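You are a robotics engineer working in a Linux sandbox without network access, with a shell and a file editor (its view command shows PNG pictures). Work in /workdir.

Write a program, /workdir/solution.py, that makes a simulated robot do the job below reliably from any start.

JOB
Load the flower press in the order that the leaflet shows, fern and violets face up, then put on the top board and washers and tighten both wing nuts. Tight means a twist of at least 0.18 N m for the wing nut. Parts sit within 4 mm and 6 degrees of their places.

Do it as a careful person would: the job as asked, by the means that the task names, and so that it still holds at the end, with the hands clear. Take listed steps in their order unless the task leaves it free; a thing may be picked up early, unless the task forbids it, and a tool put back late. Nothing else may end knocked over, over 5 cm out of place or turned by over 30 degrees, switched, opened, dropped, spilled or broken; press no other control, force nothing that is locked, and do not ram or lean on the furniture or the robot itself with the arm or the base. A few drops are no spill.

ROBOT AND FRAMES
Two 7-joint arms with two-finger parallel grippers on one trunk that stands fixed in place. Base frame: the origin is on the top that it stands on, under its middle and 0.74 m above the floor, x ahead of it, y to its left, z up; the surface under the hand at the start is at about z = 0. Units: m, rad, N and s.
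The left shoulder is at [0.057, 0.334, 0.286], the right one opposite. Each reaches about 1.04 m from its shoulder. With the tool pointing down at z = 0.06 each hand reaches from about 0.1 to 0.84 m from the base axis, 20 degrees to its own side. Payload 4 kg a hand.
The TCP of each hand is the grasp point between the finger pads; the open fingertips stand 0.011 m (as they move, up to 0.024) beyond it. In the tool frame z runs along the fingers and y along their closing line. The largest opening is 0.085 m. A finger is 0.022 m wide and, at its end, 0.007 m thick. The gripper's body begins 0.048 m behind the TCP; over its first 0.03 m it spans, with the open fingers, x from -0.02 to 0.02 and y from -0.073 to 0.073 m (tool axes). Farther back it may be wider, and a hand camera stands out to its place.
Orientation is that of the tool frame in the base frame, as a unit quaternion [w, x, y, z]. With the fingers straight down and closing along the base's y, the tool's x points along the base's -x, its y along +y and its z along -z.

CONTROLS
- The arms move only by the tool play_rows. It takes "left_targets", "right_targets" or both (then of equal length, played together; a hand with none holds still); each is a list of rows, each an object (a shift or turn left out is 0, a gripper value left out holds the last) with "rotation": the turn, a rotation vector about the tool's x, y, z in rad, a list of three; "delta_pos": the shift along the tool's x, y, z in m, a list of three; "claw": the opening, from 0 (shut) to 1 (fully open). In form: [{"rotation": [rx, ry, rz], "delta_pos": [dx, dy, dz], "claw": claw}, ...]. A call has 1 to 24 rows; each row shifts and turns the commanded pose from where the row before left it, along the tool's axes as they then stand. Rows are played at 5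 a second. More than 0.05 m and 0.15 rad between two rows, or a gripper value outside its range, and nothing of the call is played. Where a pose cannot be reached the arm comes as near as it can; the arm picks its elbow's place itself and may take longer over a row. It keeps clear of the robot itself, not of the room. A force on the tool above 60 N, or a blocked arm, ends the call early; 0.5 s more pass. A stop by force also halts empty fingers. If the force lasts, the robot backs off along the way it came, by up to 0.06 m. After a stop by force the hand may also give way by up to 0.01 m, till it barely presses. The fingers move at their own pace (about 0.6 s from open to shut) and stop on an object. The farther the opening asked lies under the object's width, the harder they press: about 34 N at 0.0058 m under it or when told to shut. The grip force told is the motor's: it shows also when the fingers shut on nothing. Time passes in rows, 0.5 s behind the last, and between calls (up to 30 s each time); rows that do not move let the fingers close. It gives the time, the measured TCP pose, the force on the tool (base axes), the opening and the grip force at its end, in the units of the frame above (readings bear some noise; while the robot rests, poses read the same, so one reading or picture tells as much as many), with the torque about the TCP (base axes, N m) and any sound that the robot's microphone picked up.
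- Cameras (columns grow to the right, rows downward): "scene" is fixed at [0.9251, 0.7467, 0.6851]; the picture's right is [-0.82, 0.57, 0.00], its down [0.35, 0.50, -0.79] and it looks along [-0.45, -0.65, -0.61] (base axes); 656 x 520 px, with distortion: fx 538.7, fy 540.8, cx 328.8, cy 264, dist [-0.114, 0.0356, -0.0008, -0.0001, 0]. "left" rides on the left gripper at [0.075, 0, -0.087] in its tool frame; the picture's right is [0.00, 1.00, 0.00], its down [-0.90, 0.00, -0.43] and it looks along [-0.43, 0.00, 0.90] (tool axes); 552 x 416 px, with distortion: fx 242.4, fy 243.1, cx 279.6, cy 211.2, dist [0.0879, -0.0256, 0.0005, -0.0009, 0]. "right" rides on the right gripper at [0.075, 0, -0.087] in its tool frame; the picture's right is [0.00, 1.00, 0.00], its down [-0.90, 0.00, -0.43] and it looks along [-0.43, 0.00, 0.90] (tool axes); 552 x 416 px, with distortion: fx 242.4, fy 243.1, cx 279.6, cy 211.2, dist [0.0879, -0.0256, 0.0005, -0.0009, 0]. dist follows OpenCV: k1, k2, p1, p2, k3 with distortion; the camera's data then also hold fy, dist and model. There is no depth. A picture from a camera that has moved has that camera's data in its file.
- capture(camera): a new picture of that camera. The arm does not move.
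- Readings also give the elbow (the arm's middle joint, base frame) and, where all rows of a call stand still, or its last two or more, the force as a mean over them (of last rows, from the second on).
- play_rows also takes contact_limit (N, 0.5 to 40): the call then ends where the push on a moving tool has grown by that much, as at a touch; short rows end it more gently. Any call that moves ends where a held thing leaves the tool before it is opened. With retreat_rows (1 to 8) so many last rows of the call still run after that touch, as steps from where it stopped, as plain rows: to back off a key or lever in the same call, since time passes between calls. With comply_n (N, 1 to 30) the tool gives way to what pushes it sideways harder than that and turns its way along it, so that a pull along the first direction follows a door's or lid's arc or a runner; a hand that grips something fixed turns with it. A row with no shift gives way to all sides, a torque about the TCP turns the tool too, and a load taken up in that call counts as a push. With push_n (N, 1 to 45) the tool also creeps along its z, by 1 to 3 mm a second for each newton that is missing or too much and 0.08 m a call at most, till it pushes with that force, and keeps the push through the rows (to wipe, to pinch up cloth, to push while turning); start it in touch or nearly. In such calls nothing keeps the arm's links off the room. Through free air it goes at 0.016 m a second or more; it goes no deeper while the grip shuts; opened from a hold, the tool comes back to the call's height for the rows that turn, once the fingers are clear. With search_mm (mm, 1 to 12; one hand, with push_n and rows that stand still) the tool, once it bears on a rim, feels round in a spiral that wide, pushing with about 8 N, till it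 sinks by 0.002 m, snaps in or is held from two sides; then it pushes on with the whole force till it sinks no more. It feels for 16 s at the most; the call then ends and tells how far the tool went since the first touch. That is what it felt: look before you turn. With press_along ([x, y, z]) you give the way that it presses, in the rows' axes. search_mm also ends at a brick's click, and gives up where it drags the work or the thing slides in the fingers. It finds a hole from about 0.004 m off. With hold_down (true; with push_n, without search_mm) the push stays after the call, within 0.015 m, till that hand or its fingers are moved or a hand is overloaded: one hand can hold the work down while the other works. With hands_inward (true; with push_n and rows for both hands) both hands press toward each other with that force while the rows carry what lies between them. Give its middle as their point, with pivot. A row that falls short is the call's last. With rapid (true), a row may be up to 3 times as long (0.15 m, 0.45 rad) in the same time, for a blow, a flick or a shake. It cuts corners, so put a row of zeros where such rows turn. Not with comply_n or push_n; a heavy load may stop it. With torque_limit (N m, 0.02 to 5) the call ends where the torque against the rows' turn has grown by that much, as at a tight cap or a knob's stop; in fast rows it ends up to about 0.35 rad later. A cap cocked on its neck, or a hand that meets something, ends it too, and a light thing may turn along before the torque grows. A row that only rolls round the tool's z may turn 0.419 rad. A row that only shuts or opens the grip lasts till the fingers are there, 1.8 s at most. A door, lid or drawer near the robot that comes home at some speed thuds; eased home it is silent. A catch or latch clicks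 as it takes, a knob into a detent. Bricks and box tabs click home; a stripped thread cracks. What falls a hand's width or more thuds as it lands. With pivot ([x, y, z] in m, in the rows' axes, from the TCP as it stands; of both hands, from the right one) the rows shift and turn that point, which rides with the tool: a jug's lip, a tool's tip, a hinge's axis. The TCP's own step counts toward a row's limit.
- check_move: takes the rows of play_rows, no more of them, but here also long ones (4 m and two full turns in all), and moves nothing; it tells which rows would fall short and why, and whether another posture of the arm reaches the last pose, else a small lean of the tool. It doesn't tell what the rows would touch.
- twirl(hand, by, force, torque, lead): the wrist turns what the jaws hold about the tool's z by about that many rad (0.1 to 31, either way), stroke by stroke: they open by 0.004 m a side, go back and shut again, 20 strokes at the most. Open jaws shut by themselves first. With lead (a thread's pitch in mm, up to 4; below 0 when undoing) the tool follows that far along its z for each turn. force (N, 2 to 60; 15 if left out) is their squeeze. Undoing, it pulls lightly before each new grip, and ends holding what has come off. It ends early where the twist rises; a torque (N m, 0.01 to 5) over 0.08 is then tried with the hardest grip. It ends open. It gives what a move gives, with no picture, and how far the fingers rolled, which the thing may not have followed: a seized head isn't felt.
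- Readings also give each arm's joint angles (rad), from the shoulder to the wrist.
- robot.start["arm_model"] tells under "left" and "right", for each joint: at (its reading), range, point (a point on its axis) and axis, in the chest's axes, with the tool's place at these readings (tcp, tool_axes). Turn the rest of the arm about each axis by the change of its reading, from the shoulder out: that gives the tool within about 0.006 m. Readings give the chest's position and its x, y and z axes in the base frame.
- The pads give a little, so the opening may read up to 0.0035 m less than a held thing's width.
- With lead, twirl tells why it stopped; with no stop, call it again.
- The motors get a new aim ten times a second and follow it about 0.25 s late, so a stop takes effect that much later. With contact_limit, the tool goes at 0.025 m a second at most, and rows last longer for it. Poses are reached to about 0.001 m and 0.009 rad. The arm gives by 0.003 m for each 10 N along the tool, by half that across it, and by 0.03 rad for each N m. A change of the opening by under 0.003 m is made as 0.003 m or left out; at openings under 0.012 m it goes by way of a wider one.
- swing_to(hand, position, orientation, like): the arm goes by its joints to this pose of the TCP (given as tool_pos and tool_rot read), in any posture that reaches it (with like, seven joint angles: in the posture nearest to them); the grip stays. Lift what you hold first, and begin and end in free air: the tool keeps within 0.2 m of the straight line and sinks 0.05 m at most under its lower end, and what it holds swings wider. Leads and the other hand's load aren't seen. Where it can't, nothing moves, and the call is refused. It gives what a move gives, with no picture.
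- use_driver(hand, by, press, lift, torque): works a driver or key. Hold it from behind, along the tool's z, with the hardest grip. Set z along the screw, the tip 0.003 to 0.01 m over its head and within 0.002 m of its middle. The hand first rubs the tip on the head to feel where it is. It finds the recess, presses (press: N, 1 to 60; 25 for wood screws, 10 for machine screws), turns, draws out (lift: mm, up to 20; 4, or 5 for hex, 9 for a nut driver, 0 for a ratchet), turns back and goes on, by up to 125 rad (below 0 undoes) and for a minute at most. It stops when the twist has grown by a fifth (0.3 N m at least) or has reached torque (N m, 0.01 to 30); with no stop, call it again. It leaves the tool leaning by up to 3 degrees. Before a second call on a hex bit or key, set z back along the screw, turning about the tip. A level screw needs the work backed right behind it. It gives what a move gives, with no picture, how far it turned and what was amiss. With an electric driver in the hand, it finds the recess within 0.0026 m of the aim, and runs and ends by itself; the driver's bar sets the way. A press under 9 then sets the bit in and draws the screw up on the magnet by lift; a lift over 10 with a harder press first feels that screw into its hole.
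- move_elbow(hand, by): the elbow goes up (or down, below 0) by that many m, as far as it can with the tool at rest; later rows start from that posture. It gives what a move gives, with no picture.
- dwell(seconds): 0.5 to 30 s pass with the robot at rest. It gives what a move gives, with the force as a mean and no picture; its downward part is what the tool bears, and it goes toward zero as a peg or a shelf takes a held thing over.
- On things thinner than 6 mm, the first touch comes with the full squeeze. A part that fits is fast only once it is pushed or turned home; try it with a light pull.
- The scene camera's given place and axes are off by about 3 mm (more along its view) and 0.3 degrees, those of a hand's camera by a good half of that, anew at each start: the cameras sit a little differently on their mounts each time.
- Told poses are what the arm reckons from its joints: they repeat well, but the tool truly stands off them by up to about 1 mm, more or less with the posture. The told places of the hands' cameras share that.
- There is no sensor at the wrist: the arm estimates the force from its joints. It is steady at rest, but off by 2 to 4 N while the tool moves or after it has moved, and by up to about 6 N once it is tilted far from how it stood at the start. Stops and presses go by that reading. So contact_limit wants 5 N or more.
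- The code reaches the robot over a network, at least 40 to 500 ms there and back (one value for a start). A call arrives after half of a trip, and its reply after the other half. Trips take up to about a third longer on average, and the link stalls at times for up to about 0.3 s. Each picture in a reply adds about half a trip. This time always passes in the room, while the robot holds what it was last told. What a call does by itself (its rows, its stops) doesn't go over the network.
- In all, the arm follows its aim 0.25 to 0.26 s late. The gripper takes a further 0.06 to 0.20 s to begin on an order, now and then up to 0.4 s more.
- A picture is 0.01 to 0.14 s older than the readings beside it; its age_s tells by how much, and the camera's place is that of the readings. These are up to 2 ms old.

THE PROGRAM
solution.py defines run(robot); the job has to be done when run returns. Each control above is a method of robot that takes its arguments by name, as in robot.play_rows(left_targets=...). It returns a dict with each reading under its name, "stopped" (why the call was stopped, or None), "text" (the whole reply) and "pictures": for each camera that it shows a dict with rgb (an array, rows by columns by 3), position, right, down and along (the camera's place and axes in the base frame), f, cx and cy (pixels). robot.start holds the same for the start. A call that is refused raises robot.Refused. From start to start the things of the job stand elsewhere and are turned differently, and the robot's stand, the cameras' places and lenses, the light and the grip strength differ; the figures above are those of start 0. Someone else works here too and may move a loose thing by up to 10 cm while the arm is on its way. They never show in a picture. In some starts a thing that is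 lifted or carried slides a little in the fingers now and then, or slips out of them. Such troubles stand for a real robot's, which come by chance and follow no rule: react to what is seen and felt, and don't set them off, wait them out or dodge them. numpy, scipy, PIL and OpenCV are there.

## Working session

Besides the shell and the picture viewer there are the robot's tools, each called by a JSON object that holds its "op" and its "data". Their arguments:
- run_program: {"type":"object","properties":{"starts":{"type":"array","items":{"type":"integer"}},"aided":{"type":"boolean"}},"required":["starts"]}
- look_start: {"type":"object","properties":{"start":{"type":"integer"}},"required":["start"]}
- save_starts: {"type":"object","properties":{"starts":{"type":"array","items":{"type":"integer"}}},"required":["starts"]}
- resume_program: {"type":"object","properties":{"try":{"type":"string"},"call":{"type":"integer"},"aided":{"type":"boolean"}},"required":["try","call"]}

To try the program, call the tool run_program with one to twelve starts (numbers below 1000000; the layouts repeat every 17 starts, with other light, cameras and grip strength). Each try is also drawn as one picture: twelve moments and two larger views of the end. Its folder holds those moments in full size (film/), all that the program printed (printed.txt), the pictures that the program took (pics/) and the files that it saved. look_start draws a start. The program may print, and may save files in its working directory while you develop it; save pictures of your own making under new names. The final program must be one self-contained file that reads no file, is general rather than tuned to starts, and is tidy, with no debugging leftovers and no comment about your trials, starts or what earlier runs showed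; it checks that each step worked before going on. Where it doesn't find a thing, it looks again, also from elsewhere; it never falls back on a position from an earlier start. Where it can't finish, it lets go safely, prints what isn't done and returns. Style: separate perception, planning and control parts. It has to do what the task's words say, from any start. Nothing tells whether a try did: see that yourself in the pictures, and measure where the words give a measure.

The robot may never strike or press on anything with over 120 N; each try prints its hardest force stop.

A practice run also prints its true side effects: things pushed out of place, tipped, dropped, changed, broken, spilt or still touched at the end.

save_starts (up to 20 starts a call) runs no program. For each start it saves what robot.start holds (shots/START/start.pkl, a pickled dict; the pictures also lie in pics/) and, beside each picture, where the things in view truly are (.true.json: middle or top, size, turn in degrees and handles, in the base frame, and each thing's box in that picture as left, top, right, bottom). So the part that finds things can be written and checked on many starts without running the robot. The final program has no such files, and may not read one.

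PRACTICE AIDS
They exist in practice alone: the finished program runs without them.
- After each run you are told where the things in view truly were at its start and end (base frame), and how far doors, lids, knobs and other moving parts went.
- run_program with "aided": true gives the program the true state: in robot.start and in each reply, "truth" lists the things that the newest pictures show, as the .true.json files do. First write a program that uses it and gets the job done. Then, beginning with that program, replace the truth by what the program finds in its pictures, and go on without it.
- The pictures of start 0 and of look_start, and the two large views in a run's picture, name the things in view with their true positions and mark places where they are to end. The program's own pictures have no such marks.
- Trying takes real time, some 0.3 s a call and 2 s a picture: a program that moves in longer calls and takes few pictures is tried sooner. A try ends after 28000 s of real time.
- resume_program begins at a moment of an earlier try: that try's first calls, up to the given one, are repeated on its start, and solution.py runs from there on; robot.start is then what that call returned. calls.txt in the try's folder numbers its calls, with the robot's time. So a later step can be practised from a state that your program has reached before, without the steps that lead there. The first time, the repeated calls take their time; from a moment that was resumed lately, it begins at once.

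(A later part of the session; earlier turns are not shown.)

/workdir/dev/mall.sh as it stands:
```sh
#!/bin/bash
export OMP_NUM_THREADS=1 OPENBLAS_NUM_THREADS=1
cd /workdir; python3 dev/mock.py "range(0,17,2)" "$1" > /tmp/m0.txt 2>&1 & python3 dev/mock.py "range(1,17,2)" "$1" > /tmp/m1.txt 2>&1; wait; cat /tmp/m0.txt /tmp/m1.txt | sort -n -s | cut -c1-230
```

```bash
cd /workdir && cat dev/trace.py; cat dev/faces.py; time dev/mall.sh "[0]"
```

```text
# ---- dev tracing ----
import pickle, time, traceback, functools
np.set_printoptions(precision=1, suppress=True, linewidth=220)
W0=time.time(); LOG=[]; OUT=open('trace.txt','w'); G={}
def T(*a):
    print(f"{G['rd'].get('time_s',0):6.1f} w{time.time()-W0:5.0f}",*a,file=OUT,flush=True)
def fmt(x):
    if isinstance(x,Body): return f"<{x.kind} {x.position*1000} y{np.degrees(x.yaw):.1f} t{np.degrees(x.tilt):.1f} r{np.degrees(np.arcsin(np.clip(x.axes[2,0],-1,1))):.0f} s{x.score:.2f}>"
    if isinstance(x,Arm): return x.name
    if isinstance(x,View): return f"V{getattr(x,'idx','')}"
    if isinstance(x,Option): return f"Opt({x.arm.name} {fmt(x.free[0])} c{x.cost:.0f})"
    if isinstance(x,Grasp): return f"Grasp({fmt(x.pose)} feel={x.feel} c{x.cost:.0f})"
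    if isinstance(x,np.ndarray) and x.shape==(6,): return f"{x[:3]*1000}{np.degrees(x[3:])}"
    if isinstance(x,(float,np.floating)): return f"{x:.4f}"
    if isinstance(x,(tuple,list)): return '('+','.join(fmt(i) for i in x)+')'
    if callable(x) or hasattr(x,'__next__'): return '..'
    return str(x)
def traced(owner,name,extra=None,args=True):
    f=globals()[name] if owner is None else getattr(owner,name)
    @functools.wraps(f)
    def g(*a,**k):
        A=' '.join(fmt(x) for x in a if not isinstance(x,(Hands,Scout,Job))) if args else ''
        try: r=f(*a,**k)
        except Trouble as e:
            T('!!',name,A,type(e).__name__,e); raise
        T(name,A,'->',fmt(r),extra(*a) if extra else ''); return r
    if owner is None: globals()[name]=g
    else: setattr(owner,name,g)
class Spy:
    def __init__(s,r): s.r=r; s.start=r.start; s.Refused=getattr(r,'Refused',Exception)
    def __getattr__(s,n):
        def f(**k):
            r=getattr(s.r,n)(**k)
            if n=='capture':
                LOG.append((k['camera'],r,{a:b for a,b in G['rd'].items() if a not in('pictures','truth','text','arm_model')}))
            elif n=='check_move':
                if 'every row' not in r['text']: T('   check:',r['text'][:200].replace('\n',' '))
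            elif n=='dwell': pass
            elif n!='play_rows' or 'search_mm' in k: T('   ',n,r.get('stopped'),r['text'][:r['text'].find('time_s')][:500].replace('\n',' '))
            elif r.get('stopped') and 'as much as was asked' not in r['stopped']: T('    stop',r['stopped'][:150])
            G['calls']=G.get('calls',0)+1
            if 'microphone' in r['text'] or 'sound' in r['text'] or 'heard' in r['text']: T('    SOUND',[l for l in r['text'].split('\n') if 'sound' in l or 'heard' in l])
            return r
        return f
_look=Arm.look
def look(self):
    v=_look(self); v.idx=len(LOG)-1
    LOG[-1]+=(dict(mount=self.mount.copy(),gap=self.gap,tool=(v.tool.position,v.tool.axes),held=self.held and (self.held.position,self.held.axes,self.held.kind),press=(self.layout.press.position,self.layout.press.axes) if self.layout.press else None,stack=list(self.layout.stack)),)
    return v
Arm.look=look
def TRACE():
    traced(None,'begin',lambda *a:'',False)
    traced(Arm,'settle',lambda s,p:'err '+fmt(s.pose-near_to(s.command,p)))
    traced(Arm,'lower',lambda s,p,*a:'err '+fmt(s.pose-near_to(s.command,p))+' F'+str(s.reading('wrist_force')))
    traced(Arm,'let_go',lambda s,*a:fmt(s.pose-s.command)+f' gap {s.gap}'); traced(Arm,'shut',lambda s,w,*a,**k:f"gap {s.gap} F {s.reading('finger_force')} {fmt(s.pose)}"); traced(Arm,'sweep'); traced(Arm,'tug',lambda s,*a:fmt(s.pose)); traced(Arm,'drag',lambda s,*a:fmt(s.pose)); traced(Hands,'pinch_washer'); traced(Hands,'work_free'); traced(Arm,'turn_tight',lambda s,*a:fmt(s.pose));  traced(Arm,'take_over'); traced(Arm,'hold',lambda s,*a:fmt(s.held)); traced(Arm,'feel_round',lambda s:fmt(s.pose)+' F'+str(s.reading('wrist_force')))
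    traced(Arm,'close_on',lambda s,g,*_:f"gap {s.gap} F {s.reading('finger_force')} J {np.array(s.reading('joint angles'))}")
    traced(Scout,'survey',lambda s:fmt([s.layout.leaflet,s.layout.press,*s.layout.racks])+str(len(s.layout.layers)))
    traced(Scout,'calibrate',lambda s,a:str(a.mount*1000))
    traced(Scout,'measure_press',lambda s,v:fmt(s.layout.press))
    traced(Scout,'search_press'); traced(Scout,'examine_layer'); traced(None,'find_fallen'); traced(None,'stud_in_bore'); traced(Arm,'note_miss',lambda s:fmt(s.held)); traced(Arm,'feels_tight'); traced(Arm,'spin',lambda s,*a:f"{fmt(s.pose)} gap {s.gap} Tz {s.reading('wrist_torque')[2]} F {s.reading('wrist_force')} j7 {s.reading('joint angles')[6]}"); traced(Scout,'brass_spots'); traced(Scout,'note_stacked'); traced(Scout,'pinpoint_stud',lambda s,*a:fmt(s.layout.press)); 
    for n in ('measure_nut_on_stud','steady_press','has_gone_on','measure_brass','seen_on_stud','put_aside','set_down','hand_over'): traced(Hands,n)
    traced(Hands,'watch_held',lambda s,a:fmt(a.held)+f" p{np.degrees(upright_pitch(a.held)):.1f}")
    traced(Hands,'lift',lambda s,a,*_:fmt(a.held),False)
    for n in ('load_layer','put_on_stud','tighten','check_nut'): traced(Job,n,lambda *a:'======')
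def plain(x):
    if isinstance(x,Body): return ('B',x.position.tolist(),x.axes.tolist(),x.kind,float(x.score))
    if isinstance(x,np.ndarray): return ('A',x.tolist())
    if isinstance(x,list): return [plain(i) for i in x]
    return x
def unplain(x):
    if isinstance(x,tuple) and x[0] in ('A','B'): return Body(np.array(x[1]),np.array(x[2]),x[3],x[4]) if x[0]=='B' else np.array(x[1])
    if isinstance(x,list): return [unplain(i) for i in x]
    return x
def state(job):
    return dict(layout={k:plain(v) for k,v in vars(job.layout).items()},brass=plain(job.scout.brass),
                arms=[{k:plain(getattr(a,k)) for k in ('offset','command','mount','held','parked')} for a in job.arms])
def restore(job,s):
    for k,v in s['layout'].items(): setattr(job.layout,k,unplain(v))
    job.scout.brass=unplain(s['brass'])
    for a,d in zip(job.arms,s['arms']):
        for k,v in d.items(): setattr(a,k,unplain(v))
STATES={}
_persist=Job.persist
def persist(self,step,*a):
    STATES[G.get('calls',0)]=state(self); T('@call',G.get('calls',0),step.__name__,*a); return _persist(self,step,*a)
Job.persist=persist
_init=Job.__init__
def init(self,robot):
    _init(self,robot); G['rd']=self.arms[0].readings; G['job']=self
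Job.__init__=init
_run=run
def run(robot):
    G['rd']={}; TRACE(); t0=time.process_time()
    try: (G.get('main') or _run)(Spy(robot))
    except Exception: traceback.print_exc(file=OUT); print(traceback.format_exc()[-200:])
    finally:
        print('robot time',G['rd'].get('time_s'),'cpu',round(time.process_time()-t0),'pics',len(LOG)); OUT.flush()
        pickle.dump(LOG,open('log.pkl','wb')); pickle.dump(STATES,open('states.pkl','wb'))
import sys,glob,cv2,numpy as np,json
# for each run: the last hand pictures in which the fern blotter / violet blotter fill a good part of the view
def mask(im,kind):
    h=cv2.cvtColor(cv2.GaussianBlur(im,(0,0),1.5),cv2.COLOR_BGR2HSV).astype(int); H,S,V=h[...,0],h[...,1],h[...,2]
    return ((H>35)&(H<80)&(S>45)&(V>70)) if kind==0 else ((H>135)&(H<178)&(S>35)&(V>90))
rows=[]
for d in sorted(sum([glob.glob('/workdir/runs/'+a+'_*') for a in sys.argv[1:]],[])):
    fs=[f for f in sorted(glob.glob(d+'/pics/*.png'),key=lambda f:int(f.split('/')[-1].split('_')[0])) if 'scene' not in f]; tiles=[]
    for kind in (0,1):
        best=None
        for f in fs:
            c=json.load(open(f[:-3]+'json'))
            if c['position'][2]>0.24: continue
            im=cv2.imread(f); m=mask(im,kind).astype(np.uint8); n,lab,st,cen=cv2.connectedComponentsWithStats(cv2.morphologyEx(m,cv2.MORPH_CLOSE,np.ones((9,9))))
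            if n>1:
                k=1+st[1:,4].argmax()
                if st[k,4]>6500 and abs(cen[k][0]-276)<50: best=(f,im)
        t=cv2.resize(best[1][:,100:452],(200,236)) if best else np.zeros((236,200,3),np.uint8)
        cv2.putText(t,d.split('start')[-1]+' '+(best[0].split('/')[-1][:4] if best else ''),(3,15),0,0.5,(0,0,255),2); tiles.append(t)
    rows.append(np.hstack(tiles))
while len(rows)%4: rows.append(rows[0]*0)
cv2.imwrite('/workdir/dev/a.png',np.vstack([np.hstack(rows[i:i+4]) for i in range(0,len(rows),4)]))
0 0 ok  t748 cpu18 chk68 sw0 y0.61 [] []
1 0 ok  t756 cpu17 chk69 sw0 y0.58 [] []
2 0 ok  t791 cpu28 chk73 sw0 y0.57 ['sweep'] []
3 0 ok  t759 cpu19 chk70 sw0 y0.61 [] []
4 0 ok  t767 cpu19 chk70 sw0 y0.61 [] []
5 0 ok  t714 cpu15 chk64 sw0 y0.51 [] []
6 0 ok  t748 cpu18 chk67 sw0 y0.51 [] []
7 0 ok  t744 cpu16 chk66 sw0 y0.57 [] []
8 0 ok  t750 cpu18 chk68 sw0 y0.52 [] []
9 0 ok  t813 cpu25 chk76 sw0 y0.57 ['sweep'] []
10 0 ok  t786 cpu21 chk71 sw0 y0.50 [] []
11 0 ok  t779 cpu21 chk71 sw0 y0.53 [] []
12 0 ok  t794 cpu20 chk82 sw0 y0.59 [] ['Trouble: stroke stopped.']
13 0 ok  t750 cpu18 chk67 sw0 y0.51 [] []
14 0 ok  t758 cpu17 chk68 sw0 y0.54 [] []
15 0 ok  t738 cpu19 chk69 sw0 y0.56 [] ['Trouble: the right arm finds no free way.']
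16 0 ok  t746 cpu17 chk67 sw0 y0.51 [] []
real	3m12.685s
user	5m27.773s
sys	0m0.275s
```

```bash
cd /workdir && cat dev/mock.py | head -150; cat src/30_control.py
```

```text
"""Kinematic stand-in for the robot with true perception: exercises planning only. usage: mock.py layouts seeds [-v]"""
exec(open('/workdir/dev/env.py').read()); exec(open('/workdir/dev/kin.py').read())
import io,contextlib,traceback
V='-v' in sys.argv; W={}
def say(*a):
    if V: print(f"{W['t']:6.1f}",*a)
def P6(p): return f"{p[:3]*1000}{np.degrees(p[3:])}"
class Refused(Exception): pass
class Robot:
    Refused=Refused
    def __init__(s,st):
        s.K={a:Kin(st['arm_model'][a]) for a in SIDES}; s.q={a:np.array(st[a+'_joint angles']) for a in SIDES}
        s.cmd={a:s.K[a].fk(s.q[a])[:2] for a in SIDES}; s.gap={a:0.085 for a in SIDES}; s.grip={a:None for a in SIDES}; s.start={**st,**s.reply()}
    def reply(s,stopped=None):
        r=dict(stopped=stopped,text='',time_s=W['t'])
        for a in SIDES:
            x,R,Pt,_=s.K[a].fk(s.q[a]); qq=Rotation.from_matrix(R).as_quat()
            r.update({a+'_tool_pos':x,a+'_tool_rot':[qq[3],*qq[:3]],a+'_finger_gap':s.gap[a],a+'_finger_force':20.*bool(s.grip[a]),a+'_joint angles':s.q[a].tolist(),a+'_elbow':Pt[3],a+'_wrist_torque':[0,0,0.]})
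        return r
    def balls(s,a,q):
        x,R,Pt,_=s.K[a].fk(q); h=hand_spheres(s.gap[a]); root=shoulder(SIDES[a]); wr=x-HAND_LENGTH*R[:,2]
        pts=np.vstack([x+h[:,:3]@R.T,np.linspace(wr,Pt[3],8),np.linspace(Pt[3],root,10),np.linspace(root,root*[1,1,0],7)])
        return pts,np.r_[h[:,3],np.full(25,0.046)]
    def run_rows(s,a,rows,real):
        p,R=s.cmd[a]; q=s.q[a]; o='left' if a=='right' else 'right'; op,orad=s.balls(o,s.q[o])
        for i,row in enumerate(rows):
            d=np.array(row.get('delta_pos',[0,0,0.])); r=np.array(row.get('rotation',[0,0,0.]))
            if real:
                W['t']+=0.2
                assert np.linalg.norm(d)<=0.05 and (np.linalg.norm(r)<=0.15 or not d.any() and not r[:2].any() and abs(r[2])<0.419)
                if 'claw' in row and (not s.grip[a] or row['claw']*0.085>s.gap[a]): s.gap[a]=max(row['claw']*0.085,W.get('hub',0))
            if not d.any() and not r.any(): continue
            n=int(np.ceil(max(np.linalg.norm(d)/0.03,np.linalg.norm(r)/0.1,1e-3))); p0,R0=p,R
            for k in range(1,n+1):
                p,R=p0+R0@d*k/n,R0@turn(r*k/n); q1=s.K[a].ik(q,p,R); x,Rr,*_=s.K[a].fk(q1); why=None
                pts,rad=s.balls(a,q1)
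                if np.linalg.norm(x-p)>0.005 or np.linalg.norm(cv2.Rodrigues(R@Rr.T)[0])>0.03: why=f'out of reach {q1}'
                elif (np.linalg.norm(pts[4:,None]-op[4:],axis=2)-rad[4:,None]-orad[4:]).min()<0.004: why='meets the other arm'
                elif (capsule_distance(pts,np.array([-.01,0,0]),np.array([-.1,0,.9]),0.03)-rad).min()<0.005: why='meets the pole'
                if why:
                    if real: s.q[a]=q; s.cmd[a]=s.K[a].fk(q)[:2]
                    return why
                q=q1
                if real:
                    c=(leaflet_distance(pts[:-7],W['leaflet'])-rad[:-7]).min()
                    if c<0.004: W['notes'].add(f'LEAFLET {a} {c*1000:.0f}'[:12]); say('LEAFLET',c,np.argmin(leaflet_distance(pts[:-7],W['leaflet'])-rad[:-7]),x)
                    W['ymax']=max(W['ymax'],(np.abs(pts[:,1])+rad)[pts[:,2]-rad<0.28].max())
                    if abs(q[0])>2.2 and abs(q[2])>2.2: W['notes'].add('flip'+a[0])
            if real and s.grip[a] and W['slip'] and x[2]>0.1 and W['rng'].random()<W['slip'] and np.hypot(x[0]-0.45,x[1])<0.35 and not all(s.grip.values()):
                s.q[a]=q; s.cmd[a]=(p,R); drop(s,a); return 'the held thing left the tool'
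        if real: s.q[a]=q; s.cmd[a]=(p,R)
    def play_rows(s,**k):
        a='left' if 'left_targets' in k else 'right'; W['t']+=0.8; assert 0<len(k[a+'_targets'])<=24
        why=s.run_rows(a,k[a+'_targets'],True)
        if why: say('   STOP',a,why)
        return s.reply(why)
    def check_move(s,**k):
        a='left' if 'left_targets' in k else 'right'; W['t']+=0.3; rows=k[a+'_targets']; assert len(rows)<=24; W['checks']+=1
        if sum(np.linalg.norm(r['delta_pos']) for r in rows)>4 or sum(np.linalg.norm(r['rotation']) for r in rows)>4*np.pi: raise Refused('too long')
        why=s.run_rows(a,rows,False)
        if why: say('   check',a,why)
        return dict(text=why or 'every row is in reach')
    def move_elbow(s,hand,by):
        K=s.K[hand]; q=s.q[hand]; z0=K.fk(q)[2][3,2]; W['t']+=2
        for _ in range(60):
            x,R,Pt,A=K.fk(q); n=np.linalg.svd(np.vstack([np.cross(A,x-Pt).T,A.T]))[2][-1]
            c=max((K.ik(np.clip(q+sg*0.06*n,*K.lim.T),*s.cmd[hand]) for sg in (1,-1)),key=lambda c:K.fk(c)[2][3,2])
            if K.fk(c)[2][3,2]<=Pt[3,2]+1e-5 or Pt[3,2]>z0+by: break
            q=c
        s.q[hand]=q; say('   elbow',hand,by,q); return s.reply()
    def swing_to(s,hand,position,orientation,like):
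        w,*v=orientation; s.cmd[hand]=(np.array(position),Rotation.from_quat([*v,w]).as_matrix()); old=s.q[hand]
        s.q[hand]=s.K[hand].ik(np.array(like),*s.cmd[hand],60); W['t']+=3; say('   swing',hand,old,s.q[hand]); W['swings']+=1; return s.reply()
    def dwell(s,seconds): W['t']+=seconds+0.3; return s.reply()
    def capture(s,camera): W['t']+=0.6; return dict(pictures={camera:camera})
class View:
    def __init__(s,cam):
        s.tool=None; s.eye=np.array([0.92,0.75,0.68]); s.along=unit(np.array([-.45,-.65,-.61]))
        if cam!='scene':
            s.tool=Body(*W['robot'].K[cam].fk(W['robot'].q[cam])[:2]); s.eye=s.tool.to_world(CAMERA_OFFSET); s.along=s.tool.axes@CAMERA_AXIS
    def behind(s,*a): return s
    def shows(s,p): return unit(p-s.eye)@s.along>0.75
def cp(b,score=1.0): return Body(b.position.copy(),b.axes.copy(),b.kind,score)
def lay(t,flat=False):
    L=Layout(press=W['press'],racks=W['racks'],stack=W['stack'])
    if t.kind=='wing nut' and (t.tilt>SELF_RIGHTING or flat):
        t.axes=Rotation.from_euler('ZXY',[np.arctan2(t.axes[1,0],t.axes[0,0]),np.pi/2*(1 if np.cross(t.axes[:,0],t.axes[:,2])[2]<0 else -1),0]).as_matrix()
    else: t.axes=turn_z(t.yaw)
    c=corners_of(t); h=L.ground_height(c if t.kind not in LAYER_SIZE else t.to_world([(x,y,0) for x in np.linspace(-.08,.08,30) for y in (-.02,0,.02)]))
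    t.position=t.position+(h.max()-c[:,2].min())*UP
def drop(r,a):
    t=r.grip[a]; r.grip[a]=None; x,R=r.cmd[a]; rng=W['rng']
    for k in range(100):
        t.position=x+rng.normal(0,0.03+0.001*k,3); t.axes=turn_z(rng.uniform(0,7)); big=t.kind in LAYER_SIZE
        pts=corners_of(t)*[1,1,0]
        if leaflet_distance(pts,W['leaflet']).min()>0.015 and box_distance(np.linspace(pts[0],pts[-1],9),W['press'],[.098,.038,.05]).min()>0.03*big+0.012 and all(apart(t,o)>0.07 for o in W['loose']): break
    lay(t,rng.random()<0.7); W['loose'].append(t); say('DROP',F(t)); W['notes'].add('drop')
def nearest(p,kinds,d=0.14):
    c=[t for t in W['loose'] if t.kind in kinds and np.linalg.norm((t.position-p)[:2])<d]
    return min(c,key=lambda t:np.linalg.norm(t.position-p)) if c else None
def seen(p,kinds,d=0.14): t=nearest(p,kinds,d); return t and cp(t)
def look(s): s.robot.capture(s.name); return View(s.name)
Arm.look=look
def survey(s):
    next(s.overviews()); L=s.layout; L.press=cp(W['press']); L.leaflet=W['leaflet']; L.racks=[cp(r) for r in W['racks']]; L.floor=0; L.layers[:]=[cp(t) for t in W['loose'] if t.kind in LAYER_SIZE]
    return ['vent card','fern blotter','cover blotter','vent card','violet blotter','cover blotter','vent card','top board']
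Scout.survey=survey
Scout.survey_again=lambda s: next(s.overviews())
def recognise_box(views,leaflet,guess,*a): return cp(W['press']) if guess.kind=='press base' else seen(guess.position,[guess.kind])
def fit_mount(*a): return np.full(6,1e-9)
def fit_box(v,g,*a,**k): return cp(g)
def shows_its_print(*a): return True
def find_boxes(view,leaflet,kind,*a): return [cp(t) for t in W['loose'] if t.kind==kind and view.shows(t.position)]
def find_fallen(v,l,g): return seen(g.position,[g.kind])
def fit_brass(v,p): return seen(p,BRASS_MIDDLE)
Scout.measure_press=lambda s,v: True
Scout.pinpoint_stud=lambda *a: None
def note_stacked(s,v,kind):
    ok=len(W['stack'])>len(s.layout.stack); s.layout.stack+=[kind]*ok; return ok
Scout.note_stacked=note_stacked
Scout.brass_spots=lambda s,v,h=0: [Lead(middle_of(t)-BRASS_MIDDLE[t.kind],np.eye(3),t.kind,1.0) for t in W['loose'] if t.kind in BRASS_MIDDLE and v.shows(t.position)]
Hands.watch_held=lambda s,a:(a.look(),0.0)
Hands.has_gone_on=lambda *a: True
def seen_on_stud(s,views,kind,end):
    if (kind,end) in W['fitted']: return s.layout.seat(kind,s.layout.stack_top+(kind!='washer')*(0.002 if end in W['tight'] else 0.008),end,W['rng'].uniform(0,3))
Hands.seen_on_stud=seen_on_stud
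def shut(s,width,*a,**k):
    r=s.robot; W['t']+=3; t=r.grip[s.other.name] or nearest(s.frame.to_world([0,0,0.02]),[k for k in [*LAYER_SIZE,*BRASS_MIDDLE] if (k in LAYER_SIZE)==(width>0.04)],0.09)
    if t in W['loose']: W['loose'].remove(t)
    r.grip[s.name]=t; r.gap[s.name]=width if t else 0; s.readings.update(r.reply()); say('shut',s.name,F(t),P6(s.pose),r.q[s.name])
Arm.shut=shut
_let=Arm.let_go
def let_go(s,*a):
    r=s.robot; t=r.grip[s.name]; r.grip[s.name]=None
    if t and s.held and not r.grip[s.other.name]:
        b=s.held.carried_by(s.frame); t.position,t.axes=b.position,b.axes; ends=[e for e in (0,1) if np.linalg.norm((studs_of(W['press'])[e]-b.position)[:2])<0.004]
        if t.kind in LAYER_SIZE and apart(t,W['press'])<0.004: W['stack'].append(t.kind)
        elif t.kind not in LAYER_SIZE and ends: W['fitted'].append((t.kind,ends[0]))
        else: lay(t); W['loose'].append(t)
        say('let go',s.name,F(t),P6(s.pose))
    _let(s,*a)
Arm.let_go=let_go
_close=Arm.close_on
def close_on(s,g,t):
    if g.feel: W['notes'].add('feel'); g.feel=False; g.pose=raised(g.pose,-0.001)
    _close(s,g,t)
Arm.close_on=close_on
_sweep=Arm.sweep
def sweep(s,a,b):
    _sweep(s,a,b); t=nearest(a[:3],BRASS_MIDDLE,0.04); W['notes'].add('sweep')


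# ======================================================================================
# Control: the arms
# ======================================================================================

MAX_ROWS = 24
TOUCH_FORCE = 7.0
PRELOAD = 0.0007                     # how far under the ground sliding fingertips are aimed
TIGHT_TWIST = 0.35                   # twice what the job asks for, as the reading is rough
LOOSE_TWIST = 0.10
FEELING_STEP = 0.08
MOST_STROKES = 24
MOST_OPTIONS = 30
PARK_BEARING, PARK_DISTANCE = 0.8, 0.38
PARK_JOINTS = [-PARK_BEARING, 0.16, 0.0, 1.51, 0.0, 1.47, 0.0]


def rows_along(poses):
    """Rows for play_rows that lead through these poses."""
    axes = tool_axes(poses)
    return [{"delta_pos": (axes[i].T @ (poses[i + 1, :3] - poses[i, :3])).tolist(),
             "rotation": Rotation.from_matrix(axes[i].T @ axes[i + 1]).as_rotvec().tolist()}
            for i in range(len(poses) - 1)]


class Arm:
    """One arm with its camera. Rows are relative to the commanded pose, so that pose is tracked here."""

    def __init__(self, robot, name, readings, layout):
        self.robot, self.name, self.readings, self.layout = robot, name, readings, layout
        self.side = SIDES[name]
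        self.kinematics = Kinematics(readings["arm_model"][name], readings["chest position"])
        self.offset = np.zeros(3)       # from the tool's readings to where its camera's told place puts it
        self.command = np.zeros(6)
        self.command = self.pose
        self.mount = np.zeros(6)        # how the camera sits off its told place
        self.held = None                # what the fingers hold, in tool axes
        self.parked = False
        self.attempt = 0                # how often the present step has failed
        self.other = None

    def reading(self, name):
        return self.readings[f"{self.name}_{name}"]

    @property
    def pose(self):
        w, x, y, z = self.reading("tool_rot")
        axes = Rotation.from_quat([x, y, z, w]).as_matrix()
        return tool_pose(self.reading("tool_pos") + self.offset, axes, self.command[3])

    @property
    def frame(self):
        return tool_frame(self.pose)

    @property
    def gap(self):
        return self.reading("finger_gap")

    @property
    def grips(self):
        return self.reading("finger_force") > 3

    @property
    def twist(self):
        return self.reading("wrist_torque")[2]

    @property
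    def joints(self):
        return np.array(self.reading("joint angles"))

    @property
    def roll(self):
        return np.pi - self.joints[6]

    def capsules(self):
        """The arm as it stands, for the other arm to keep clear of."""
        frame, root, spheres = self.frame, shoulder(self.side), hand_spheres(self.gap)[:-4]
        elbow, wrist = np.array(self.reading("elbow")), frame.to_world([0, 0, -HAND_LENGTH])
        links = [(root * [1, 1, 0], root, 0.048), (root, elbow, 0.047), (elbow, wrist, 0.047),
                 (wrist, frame.to_world([0, 0, -0.17]), 0.047)]
        return links + [(at, at, radius) for at, radius in zip(frame.to_world(spheres[:, :3]), spheres[:, 3])]

    def planner(self, gap=None, alone=False):
        """A planner for this arm; alone, it assumes that the other arm will be parked."""
        others, root = self.other.capsules(), shoulder(-self.side)
        if alone:
            others = [others[0], (root, root + [0.09, 0.0, 0.41], 0.05)]
        load = self.held if self.held and self.held.kind in LAYER_SIZE else None
        return Planner(self.side, self.kinematics, self.layout, others, gap or self.gap, load)

    def look(self):
        view = View(self.robot.capture(camera=self.name)["pictures"][self.name])
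        view.tool = TOOL_IN_CAMERA.carried_by(view.camera)
        correction = 0.5 * (view.tool.position - self.pose[:3])
        self.offset, self.command = self.offset + correction, shifted(self.command, correction)
        view.camera = view.camera.moved(self.mount[:3], self.mount[3:])
        return view.behind(*(view.tool.to_world(part) for part in finger_parts(self.gap)))

    def call(self, control, **arguments):
        try:
            reply = getattr(self.robot, control)(**arguments)
        except self.robot.Refused as refusal:
            raise Trouble(f"the {self.name} arm refused {control}: {refusal}") from refusal
        self.readings.update(reply)
        stopped = reply["stopped"] or ""
        arm = self.other if f"{self.other.name} hand" in stopped else self
        if arm.held and "left the tool" in stopped:
            kind, arm.held, self.command = arm.held.kind, None, self.pose
            raise Trouble(f"the {kind} slipped out of the {arm.name} hand")
        return reply

    def play(self, rows, **options):
        return self.call("play_rows", **{f"{self.name}_targets": rows}, **options)

    def move(self, waypoints, gap=None, step=ROW_SHIFT, **options):
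        """Moves along straight legs. Returns why the move was stopped, or None."""
        self.parked = False
        poses = path_poses([self.command, *waypoints], step)
        if len(poses) == 1:
            poses = np.array([self.command, waypoints[-1]])
        rows = rows_along(poses)
        if gap is not None:
            rows[0]["claw"] = gap / MAX_GAP
        for first in range(0, len(rows), MAX_ROWS):
            stopped = self.play(rows[first:first + MAX_ROWS], **options)["stopped"]
            self.command = poses[min(first + MAX_ROWS, len(rows))].copy()
            error = self.pose - self.command
            if stopped or np.linalg.norm(error[:3]) > 0.012 or np.abs(error[3:]).max() > 0.06:
                self.command = self.pose
                return stopped or "it fell short"
        self.command += error * np.repeat([0.9 if np.linalg.norm(error[:3]) > 0.0015 else 0.5, 0.3], 3)
        return None

    def go(self, *poses, gap=None, **options):
        """Goes straight through these nearby poses."""
        stopped = self.move([near_to(self.command, pose) for pose in poses], gap, **options)
        if stopped:
            raise Trouble(f"the {self.name} arm was stopped: {stopped}")

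    def rise(self, height, gap=None):
        self.go(raised(self.command, height), gap=gap)

    def get_clear(self):
        """Lifts the hand off the table, aslant if the way straight up is barred."""
        for aside in [np.zeros(3), *ring(0.04, 0, 8)]:
            goal = shifted(self.command, aside + (TRAVEL_HEIGHT - self.command[2]) * UP)
            if self.command[2] < TRAVEL_HEIGHT - 0.015 and (not aside.any() or self.can_follow([goal])):
                self.move([goal])

    def settle(self, pose):
        """Goes to a nearby pose as exactly as the arm can."""
        for _ in range(5):
            self.go(pose)
            error = self.pose - near_to(self.command, pose)
            if np.linalg.norm(error[:2]) < 0.0005 and abs(error[3]) < 0.006:
                break

    def lower(self, pose, step=0.005):
        """Goes down to a nearby pose, but stops at a touch. Returns how far above that pose it is."""
        self.move([near_to(self.command, pose)], step=step, contact_limit=TOUCH_FORCE)
        return self.pose[2] - pose[2]

    def feel_round(self):
        """Presses down lightly and searches in a spiral till what the hand holds sinks in."""
        self.play([{}, {}], push_n=4, search_mm=5, press_along=(-UP @ self.frame.axes).tolist())
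        self.command = self.pose

    def can_follow(self, waypoints):
        """Asks the robot whether the arm would get along this way."""
        coarseness = max(1.0, path_rows([self.command, *waypoints]) / 18)
        poses = path_poses([self.command, *waypoints], ROW_SHIFT * coarseness, ROW_TURN * coarseness)
        return len(poses) == 1 or "every row is in reach" in self.robot.check_move(
            **{f"{self.name}_targets": rows_along(poses)})["text"]

    def approaches(self, free, work=(), gap=None, alone=False):
        return self.planner(max(self.gap, gap or 0.0), alone).approaches(self.command, self.joints, free, work)

    def travel(self, *free, work=(), gap=None):
        """Goes to the first of these poses by a free way, and such that it can go on to the others and to the work."""
        self.lift_elbow()
        for waypoints in self.approaches(free, work, gap):
            if self.can_follow(waypoints):
                stopped = self.move(waypoints, gap)
                if stopped:
                    raise Trouble(f"the {self.name} arm was stopped: {stopped}")
                return
        raise NoWay(f"the {self.name} arm finds no free way")

    def lift_elbow(self):
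        """Brings an elbow that has swung aside back up."""
        sag = reference_posture(self.side, self.pose[None])[0][0] - self.reading("elbow")
        if np.linalg.norm(sag) > 0.08 and sag[2] > 0.01 and self.pose[2] > 0.08:
            self.call("move_elbow", hand=self.name, by=float(sag[2]))
            self.command = self.pose

    def park(self, on_its_own=False):
        """Takes the hand up and aside, out of the other hand's way and of the scene camera's view."""
        if self.parked:
            return
        bearing = self.side * PARK_BEARING
        place = (shoulder(self.side) + PARK_DISTANCE * heading(bearing)) * [1, 1, 0] + HIGH_TRAVEL * UP
        for roll in (np.clip(self.roll, 2.0, 2 * np.pi - 2.0), np.pi, self.roll):
            with suppress(NoWay):
                self.travel(np.array([*place, bearing + self.side * roll, 0, 0]))
                self.parked = True
                return
        if on_its_own or self.other.parked:
            self.swing_to(np.array([*place, bearing + self.side * np.pi, 0, 0]))
            self.parked = True
        else:
            self.other.park(on_its_own=True)
            self.park()

    def swing_to(self, pose):
        """Gets out of a posture from which no way is found: up above everything, then over by the joints."""
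        self.move([raised(self.command, max(0.0, HIGH_TRAVEL - self.command[2]))])
        if self.command[2] < HIGH_TRAVEL - 0.03:
            raise NoWay(f"the {self.name} arm cannot get out of the way")
        x, y, z, w = Rotation.from_matrix(tool_axes(pose)).as_quat()
        self.call("swing_to", hand=self.name, position=pose[:3].tolist(), orientation=[w, x, y, z], like=PARK_JOINTS)
        self.command = self.pose

    def set_gap(self, gap):
        self.play([{"claw": gap / MAX_GAP}])

    def shut(self, width, squeeze=0.0, pause=0):
        """Closes the fingers on something of this width, in small steps so as not to knock it away."""
        gaps = max(squeeze, width - 0.0043) + 0.0031 * np.arange(3, -1, -1)
        gaps = [*gaps[gaps < self.gap - 0.003], squeeze]
        if self.play([row for gap in gaps for row in [{"claw": gap / MAX_GAP}] + [{}] * pause])["stopped"]:
            self.set_gap(squeeze)
        self.play([{}, {}])

    def straddle(self, grasp):
        """Goes down to a grasp from just above it, with open fingers."""
        self.go(raised(grasp.pose, 0.022), gap=grasp.opening)
        self.settle(raised(grasp.pose, 0.022))
        if self.lower(raised(grasp.pose, 0.003 * grasp.feel)) > 0.003:
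            self.rise(0.05)
            raise Trouble("the fingers met something")

    def close_on(self, grasp, thing):
        """Takes hold. For a thin thing on level ground, the fingertips slide on that ground as they shut."""
        self.straddle(grasp)
        if grasp.feel:
            self.lower(raised(grasp.pose, -0.009), step=0.0015)
            self.rise(fingertip_depth(grasp.width) - fingertip_depth(grasp.opening) - PRELOAD)
        self.shut(grasp.width, grasp.squeeze, pause=3 * grasp.feel)
        self.hold(thing, grasp.pinch)
        if grasp.feel:
            self.go(raised(self.command, 0.006), step=0.002)
        if abs(self.gap - grasp.width) > 0.004 or not self.grips:
            self.held = None
            self.set_gap(grasp.opening)
            self.rise(0.05)
            raise BadGrip("the fingers did not shut on it squarely")

    def take_over(self, pose, width):
        """Goes in along the fingers and shuts them on what the other hand holds."""
        self.settle(backed(pose, 0.035))
        blocked = self.move([near_to(self.command, pose)], step=0.005, contact_limit=TOUCH_FORCE)
        if not blocked:
            self.shut(width)
        if blocked or abs(self.gap - width) > 0.003:
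            self.set_gap(width + 0.014)
            self.go(backed(self.command, 0.07))
            raise Trouble("the hand did not get hold of what the other one offered")

    def sweep(self, start, end):
        """Goes down beside a thing and pushes it along."""
        self.go(raised(start, 0.022))
        if self.lower(start) < 0.003:
            self.move([near_to(self.command, end)], step=0.005, contact_limit=TOUCH_FORCE)
            self.go(shifted(self.command, 0.004 * unit(start[:3] - end[:3])))
        self.rise(0.06)

    def drag(self, start, end):
        """Sets the shut fingertips on a flat thing and slides it, slowly enough for them to follow a slope."""
        self.go(raised(start, 0.022))
        if self.lower(raised(start, -0.012), step=0.003) < 0.024:
            self.move([shifted(self.command, end[:3] - start[:3])], step=0.0018, push_n=1.3 * TOUCH_FORCE)
            self.command = self.pose
        self.rise(0.06)

    def tug(self, start, end):
        """Takes hold of a stud and slides the press along by it."""
        self.straddle(Grasp(start, 2 * STUD_RADIUS, TUG_GAP))
        self.shut(2 * STUD_RADIUS)
        self.move([near_to(self.command, end)], step=0.004, contact_limit=2 * TOUCH_FORCE)
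        self.let_go()
        self.rise(0.06)

    def spin(self, angle, gap=None, step=0.4, **options):
        """Sets the fingers, then turns them clockwise about their axis. Returns why that was stopped, or None."""
        count = int(np.ceil(abs(angle) / step))
        rows = [{"claw": gap / MAX_GAP}] if gap is not None else []
        stopped = self.play(rows + [{"rotation": [0.0, 0.0, angle / count]}] * count, **options)["stopped"]
        self.command[3] -= angle / 2 if stopped else angle
        if stopped:
            self.command = self.pose
        return stopped

    def feels_tight(self, room, idle):
        """Turns on against a nut in small steps. Returns whether it bears well over the twist that is asked for."""
        twists = [0.0]
        for _ in range(int(room / FEELING_STEP)):
            self.spin(FEELING_STEP)
            twists.append(self.twist - idle)
            if twists[-1] > 1.5 * TIGHT_TWIST or min(twists[-2:]) > TIGHT_TWIST:
                return True
            if len(twists) > 3 and np.mean(twists[-3:]) < LOOSE_TWIST:
                break
        return False

    def turn_tight(self, first_stroke):
        """Turns the nut between the fingers by half turns, pushing its wings, till it is tight."""
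        last_yaw, idle = self.command[3] - first_stroke, [self.twist]
        for _ in range(MOST_STROKES):
            if self.command[3] < last_yaw + 0.1:
                if self.spin(self.command[3] - last_yaw - np.pi, NUT_GAP):
                    raise Trouble("the hand cannot turn back round the wing nut")
                idle.append(self.twist)
            resisted = self.spin(self.command[3] - last_yaw, 0.0, torque_limit=TIGHT_TWIST)
            if self.gap < HUB_RADIUS:
                raise NotThere("there is no wing nut between the fingers")
            if resisted or self.gap > 2 * HUB_RADIUS + 0.0015 or self.twist - np.median(idle) > 2 * LOOSE_TWIST:
                if self.feels_tight(self.command[3] - last_yaw + FEELING_TURN, np.median(idle)):
                    return
            else:
                idle.append(self.twist)
        raise Trouble("the wing nut does not get tight")

    def hold(self, thing, pinch):
        """Notes what the fingers have shut on; they have centred it."""
        held = thing.seen_from(self.frame)
        held.position = held.position - [0, held.to_world(pinch * UP)[1], 0]
        if thing.kind == "washer":
            held = held.moved(np.zeros(3), np.arctan2(*(held.axes.T @ [-1, 0, 0])[1::-1]) * UP)
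        elif thing.kind == "wing nut" and by_its_foot(held):
            flat = np.cross(UP, held.axes.T @ [0, np.sign(held.axes[1, 2]), 0])
            held = held.moved(pinch * UP, flat).moved(-pinch * UP, np.zeros(3))
        self.held = held

    def note_miss(self):
        """The held part has come down on a stud's tip, which tells how far from the camera it really is."""
        part = self.held.carried_by(self.frame)
        ray = middle_of(part) - self.frame.to_world(CAMERA_OFFSET)
        part.position = part.position + ray / ray[2] * np.clip(STUD_TOP - 0.0005 - part.position[2], -0.005, 0.005)
        self.held = part.seen_from(self.frame)

    def let_go(self, spare=0.014):
        self.held = None
        self.set_gap(min(MAX_GAP, self.gap + spare))
        self.play([{}])


@dataclass(eq=False)
class Option:
    """One way to do a step. It begins at the first of the free poses and goes on to those at the work."""
    arm: Arm
    free: list
    work: list = field(default_factory=list)
    cost: float = 0.0
    gap: float = None
    detail: object = None


def ranked(options, together=False):
    """Yields the options whose poses the arms can take, the best first.

    Each new attempt at a step favours other arms and yaws than the one before.
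    """
    @cache
    def planner(arm, gap):
        return arm.planner(gap, alone=not together)

    def price(option):
        arm = option.arm
        poses = option.free + option.work
        variety = 8 * min(arm.attempt, 3) * np.cos(poses[-1][3] + arm.side + 2.4 * arm.attempt)
        return (option.cost + variety + planner(arm, option.gap).effort(arm.command, arm.roll, option.free or poses[:1])
                + reach_strain(arm.side, poses[-1]) + 15 * (arm.parked and not arm.other.parked))

    for option in sorted(options, key=price):
        checks = planner(option.arm, option.gap)
        if all(checks.allows(np.array(poses), poses is option.work) for poses in (option.free, option.work) if poses):
            yield option


def feasible(options, together=False):
    """Yields those of these options that the arm has a way to. It does not try again near where it has failed."""
    failed = []
    for option in options:
        arm, ends = option.arm, np.array(option.free + option.work)[[0, -1]]
        if any(other is arm and all(map(alike, ends, poses)) for other, poses in failed):
            continue
        if (next(arm.approaches(option.free, option.work, option.gap, not (together or arm.other.parked)), None)
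                if option.free else arm.planner(option.gap).can_work(arm.command, arm.joints, option.work)):
            yield option
        failed.append((arm, ends))
        if len(failed) > MOST_OPTIONS:
            return


def begin(options, together=False):
    """Takes an arm to the beginning of the first of these options that it can get to, and returns that one.

    The other arm is parked first, unless the two are to work together.
    """
    for option in feasible(options, together):
        with suppress(NoWay):
            if not together:
                option.arm.other.park()
            option.arm.travel(*option.free, work=option.work, gap=option.gap)
            return option
    raise NoWay("no arm can get there")
```

```bash
cd /workdir && python3 dev/mock.py "[12]" "[0]" -v 2>&1 | tail -30 | cut -c1-220; sed -n 150,230p dev/mock.py; grep -n "def turning_sweep" -A22 src/*.py | cut -d- -f3- ; grep -n "def nut_strokes" -A25 src/21_grasps.py;  grep -n "def stop_poses" -A22 src/21_grasps.py
```

```text
 459.3 begin steady_press right [486. -13. 115.][183.   0.   0.] c10 [ 0.72  0.71  0.14  1.48 -0.11  0.96 -0.5 ]
 472.1 begin measure_nut_on_stud left [414.1   53.23 154.  ][90.  0.  0.] c0 [ 0.32  0.56 -0.5   1.72  0.32  0.95  0.62]
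 476.5    elbow left 0.01110957695141479 [ 0.69  0.6  -0.12  1.57  0.08  0.98  0.73]
 478.4 begin tighten_nut left [414.1  -16.77 118.46][58.76  0.    0.  ] c2 [ 0.61  0.66 -0.26  1.6   0.2   0.91  1.18]
 584.2 tight left
 589.4    elbow left 0.012941870972330682 [ 0.7   0.61 -0.11  1.58  0.08  0.95  2.12]
 598.2 begin steady_press right [486. -13. 115.][183.   0.   0.] c10 [ 0.72  0.71  0.15  1.48 -0.12  0.96 -0.49]
 611.6 begin measure_nut_on_stud left [522.9   51.39 154.  ][120.   0.   0.] c0 [ 0.64  0.68  0.18  1.4  -0.13  1.08  0.61]
 616.5 begin tighten_nut left [557.9   -9.23 118.46][65.01  0.    0.  ] c9 [ 0.57  0.86 -0.05  1.15  0.04  1.13  1.38]
 624.1    STOP left meets the other arm
Trouble: stroke stopped.
 626.3    STOP right meets the other arm
 626.6    check right meets the other arm
 626.9    check right meets the other arm
 627.2    check right meets the other arm
 627.5    check right meets the other arm
 627.8    check right meets the other arm
 636.8    elbow left 0.017574438539599058 [ 0.7   0.86  0.21  1.16 -0.17  1.13 -1.17]
 638.9 begin view_press left [486. -13. 115.][183.   0.   0.] c0 [ 0.7   0.74  0.05  1.41 -0.04  0.99 -0.7 ]
 640.5 begin steady_press left [486. -13. 115.][183.   0.   0.] c37 [ 0.7   0.74  0.05  1.41 -0.04  0.99 -0.7 ]
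 654.9 begin measure_nut_on_stud right [497.28  25.77 154.  ][150.   0.   0.] c0 [ 0.74  0.73  0.11  1.29 -0.08  1.13 -1.15]
 659.4 begin tighten_nut right [557.9   -9.23 118.46][114.13   0.     0.  ] c14 [ 0.7   0.84  0.26  1.21 -0.21  1.12 -1.58]
 765.2 tight right
 775.8 begin view_press left [486. -13. 115.][3. 0. 0.] c0 [ 0.31  0.86 -0.7   1.39  0.57  1.1   1.99]
 778.4    elbow left 0.03069236315024837 [ 0.61  0.75 -0.11  1.41  0.09  0.99  2.34]
 780.3 begin measure_nut_on_stud left [474.72  18.23 154.  ][30.  0.  0.] c0 [ 0.64  0.63  0.    1.48 -0.    1.03  1.98]
 784.6 begin view_press left [486. -13. 115.][3. 0. 0.] c0 [ 0.61  0.75 -0.12  1.41  0.1   0.99  2.34]
 787.1 begin measure_nut_on_stud left [618.52  25.77 154.  ][30.  0.  0.] c0 [ 0.5   0.91  0.    0.92 -0.    1.31  2.12]
Done: the press is loaded and both wing nuts are tight.
12 0 ok  t794 cpu21 chk82 sw0 y0.59 [] ['']
    _sweep(s,a,b); t=nearest(a[:3],BRASS_MIDDLE,0.04); W['notes'].add('sweep')
    if t: t.position=t.position+0.7*(b-a)[:3]; lay(t)
Arm.sweep=sweep
_drag=Arm.drag
def drag(s,a,b):
    s.go(raised(a,0.022)); s.go(a); s.go(b); s.rise(0.06); t=nearest(a[:3],[*LAYER_SIZE,'washer'],0.04); W['notes'].add('drag')
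    if t: t.position=t.position+0.9*(b-a)[:3]; lay(t)
Arm.drag=drag
def turn_tight(s,first):
    last=s.command[3]-first; W['hub']=0.0137
    for k in range(3):
        if k and s.spin(-np.pi,NUT_GAP) or s.spin(s.command[3]-last+FEELING_TURN*(k==2),0.0): W['hub']=0; raise Trouble('stroke stopped')
    W['hub']=0; W['t']+=90; W['tight'].append(int(np.argmin(np.linalg.norm(studs_of(W['press'])-s.pose[:3],axis=1)))); say('tight',s.name)
Arm.turn_tight=turn_tight
_begin=begin
def begin(*a,**k):
    who=sys._getframe(1).f_code.co_name
    try: o=_begin(*a,**k)
    except NoWay: say('!! begin',who); W['notes'].add('NoWay:'+who); raise
    say('begin',who,o.arm.name,P6(o.free[0]),f'c{o.cost:.0f}',o.arm.robot.q[o.arm.name]); return o
def trial(s,seed):
    rng=np.random.default_rng(100*s+seed); st=pickle.load(open(f'/workdir/shots/{s+17*(seed%2)}/start.pkl','rb')); T=truth(s); W.clear()
    W.update(t=0.,rng=rng,notes=set(),stack=[],fitted=[],tight=[],loose=[],checks=0,swings=0,ymax=0,slip=0.02*(seed>=100))
    L=LAYS[s]; W.update(press=cp(L.press),racks=L.racks,leaflet=L.leaflet)
    if seed: W['press']=W['press'].moved([*rng.normal(0,0.004,2),0],[0,0,rng.normal(0,0.04)])
    for t in T:
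        c=np.array(t['centre']); y=np.radians(t['yaw'])
        if t['name'] in LAYER_SIZE: W['loose'].append(Body.level(*c[:2],RAIL_TOP+LAYER_SIZE[t['name']][2],y,t['name']))
        elif t['name']=='washer': W['loose'].append(Body.level(*c[:2],PEG_COLLAR,0,'washer'))
        elif t['name']=='wing nut':
            b=Body.level(*c[:2],0.006,y+(c[2]<0.0155)*(rng.uniform(0,7) if seed else 0),'wing nut'); lay(b,c[2]<0.0155); W['loose'].append(b)
    if s==16 and sum(t.kind=='washer' for t in W['loose'])<2: W['loose'].append(Body.level(0.165,-0.235,PEG_COLLAR,0,'washer'))
    r=W['robot']=Robot(st); out=io.StringIO(); t0=time.process_time()
    with contextlib.redirect_stdout(sys.stdout if V else out):
        try: run(r)
        except Exception: traceback.print_exc(file=sys.stdout)
    lines=out.getvalue().strip().split('\n'); ok=len(set(W['tight']))==2
    print(s,seed,'ok ' if ok else 'BAD',f"t{W['t']:.0f} cpu{time.process_time()-t0:.0f} chk{W['checks']} sw{W['swings']} y{W['ymax']:.2f}",sorted(W['notes']),[l[:60] for l in dict.fromkeys(lines) if not l.startswith(('Done','Giving')) and 'slipped' not in l][-4:],flush=True)
try: LAYS={k:Layout(press=Body(*a),leaflet=Body(*b),racks=[Body(*r) for r in c]) for k,(a,b,c) in pickle.load(open('/workdir/dev/lays.pkl','rb')).items()}
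except FileNotFoundError:
    MV=View; exec(open('/workdir/src/10_perception.py').read().split('# Perception: the leaflet')[0]); u=lambda b:(b.position,b.axes,b.kind)
    pickle.dump({s:(u(L.press),u(L.leaflet),[u(r) for r in L.racks]) for s in range(17) for L in [layout_of(s)]},open('/workdir/dev/lays.pkl','wb')); sys.exit()
for seed in eval(sys.argv[2]):
    for s in eval(sys.argv[1]): trial(s,seed)
src/21_grasps.py:375:def turning_sweep(side, stud):
    """Capsules round an arm that looks at the nut on this stud and turns it."""
    poses = np.array([[*(stud + height * UP), 0, 0, 0] for height in (0.012, 0.085)])
    capsules = [(stud + 0.05 * UP, stud + 0.09 * UP, 0.065), (stud + 0.11 * UP, stud + 0.17 * UP, 0.101)]
    for elbow, wrist in zip(*reference_posture(side, poses)[:2]):
        capsules += [(stud, wrist, 0.047), (wrist, elbow, 0.047), (elbow, shoulder(side), 0.047)]
    return capsules
363:def nut_strokes(nut, seat, side):
364-    """(cost, first pose, poses of a stroke) for turning a nut on its stud, with the pads on both sides of its hub."""
365-    hub = [*nut.position[:2], seat + 0.0045 + fingertip_depth(2 * HUB_RADIUS)]
366-    strokes = []
367-    for last in ALL_YAWS:
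368-        stroke = [np.array([*hub, last + angle, 0, 0]) for angle in np.linspace(np.pi, -FEELING_TURN, 8)]
369-        off_centre = abs(reference_posture(side, stroke[3][None])[4][0] % (2 * np.pi) - np.pi)
370-        if off_centre < 1.0:
371-            strokes.append((40 * off_centre, np.array([*hub, last + (nut.yaw - last) % np.pi, 0, 0]), stroke))
372-    return strokes
373-
374-
375-def turning_sweep(side, stud):
376-    """Capsules round an arm that looks at the nut on this stud and turns it."""
377-    poses = np.array([[*(stud + height * UP), 0, 0, 0] for height in (0.012, 0.085)])
378-    capsules = [(stud + 0.05 * UP, stud + 0.09 * UP, 0.065), (stud + 0.11 * UP, stud + 0.17 * UP, 0.101)]
379-    for elbow, wrist in zip(*reference_posture(side, poses)[:2]):
380-        capsules += [(stud, wrist, 0.047), (wrist, elbow, 0.047), (elbow, shoulder(side), 0.047)]
381-    return capsules
345:def stop_poses(layout, stud):
346-    """Poses for fingers that keep the press from turning along with the nut on this stud.
347-
348-    They stand beside the far end of the top board, on the side that it would swing to.
349-    """
350-    away = unit((layout.press.position - stud) * [1, 1, 0])
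351-    aside, poses = np.cross(away, UP), []
352-    for yaw, pitch in itertools.product(layout.press.yaw + ALL_YAWS, (0, 0.25, -0.25, 0.5, -0.5)):
353-        pose = np.array([0, 0, 0, yaw, pitch, 0])
354-        points = fingertip_points(STOP_GAP) @ tool_axes(pose).T
355-        points = points[np.argsort(points @ aside)]
356-        bearing = points[points[:, 2] < points[:, 2].min() + 0.014][0]
357-        place = layout.press.position * [1, 1, 0] + 0.082 * away + (LAYER_SIZE["top board"][1] / 2 + 0.0025) * aside
358-        if (bearing - points[0]) @ aside < 0.004:
359-            poses.append(shifted(pose, place + (layout.stack_top - 0.014) * UP - [*bearing[:2], points[:, 2].min()]))
360-    return poses
361-
362-
363-def nut_strokes(nut, seat, side):
364-    """(cost, first pose, poses of a stroke) for turning a nut on its stud, with the pads on both sides of its hub."""
365-    hub = [*nut.position[:2], seat + 0.0045 + fingertip_depth(2 * HUB_RADIUS)]
366-    strokes = []
367-    for last in ALL_YAWS:
```

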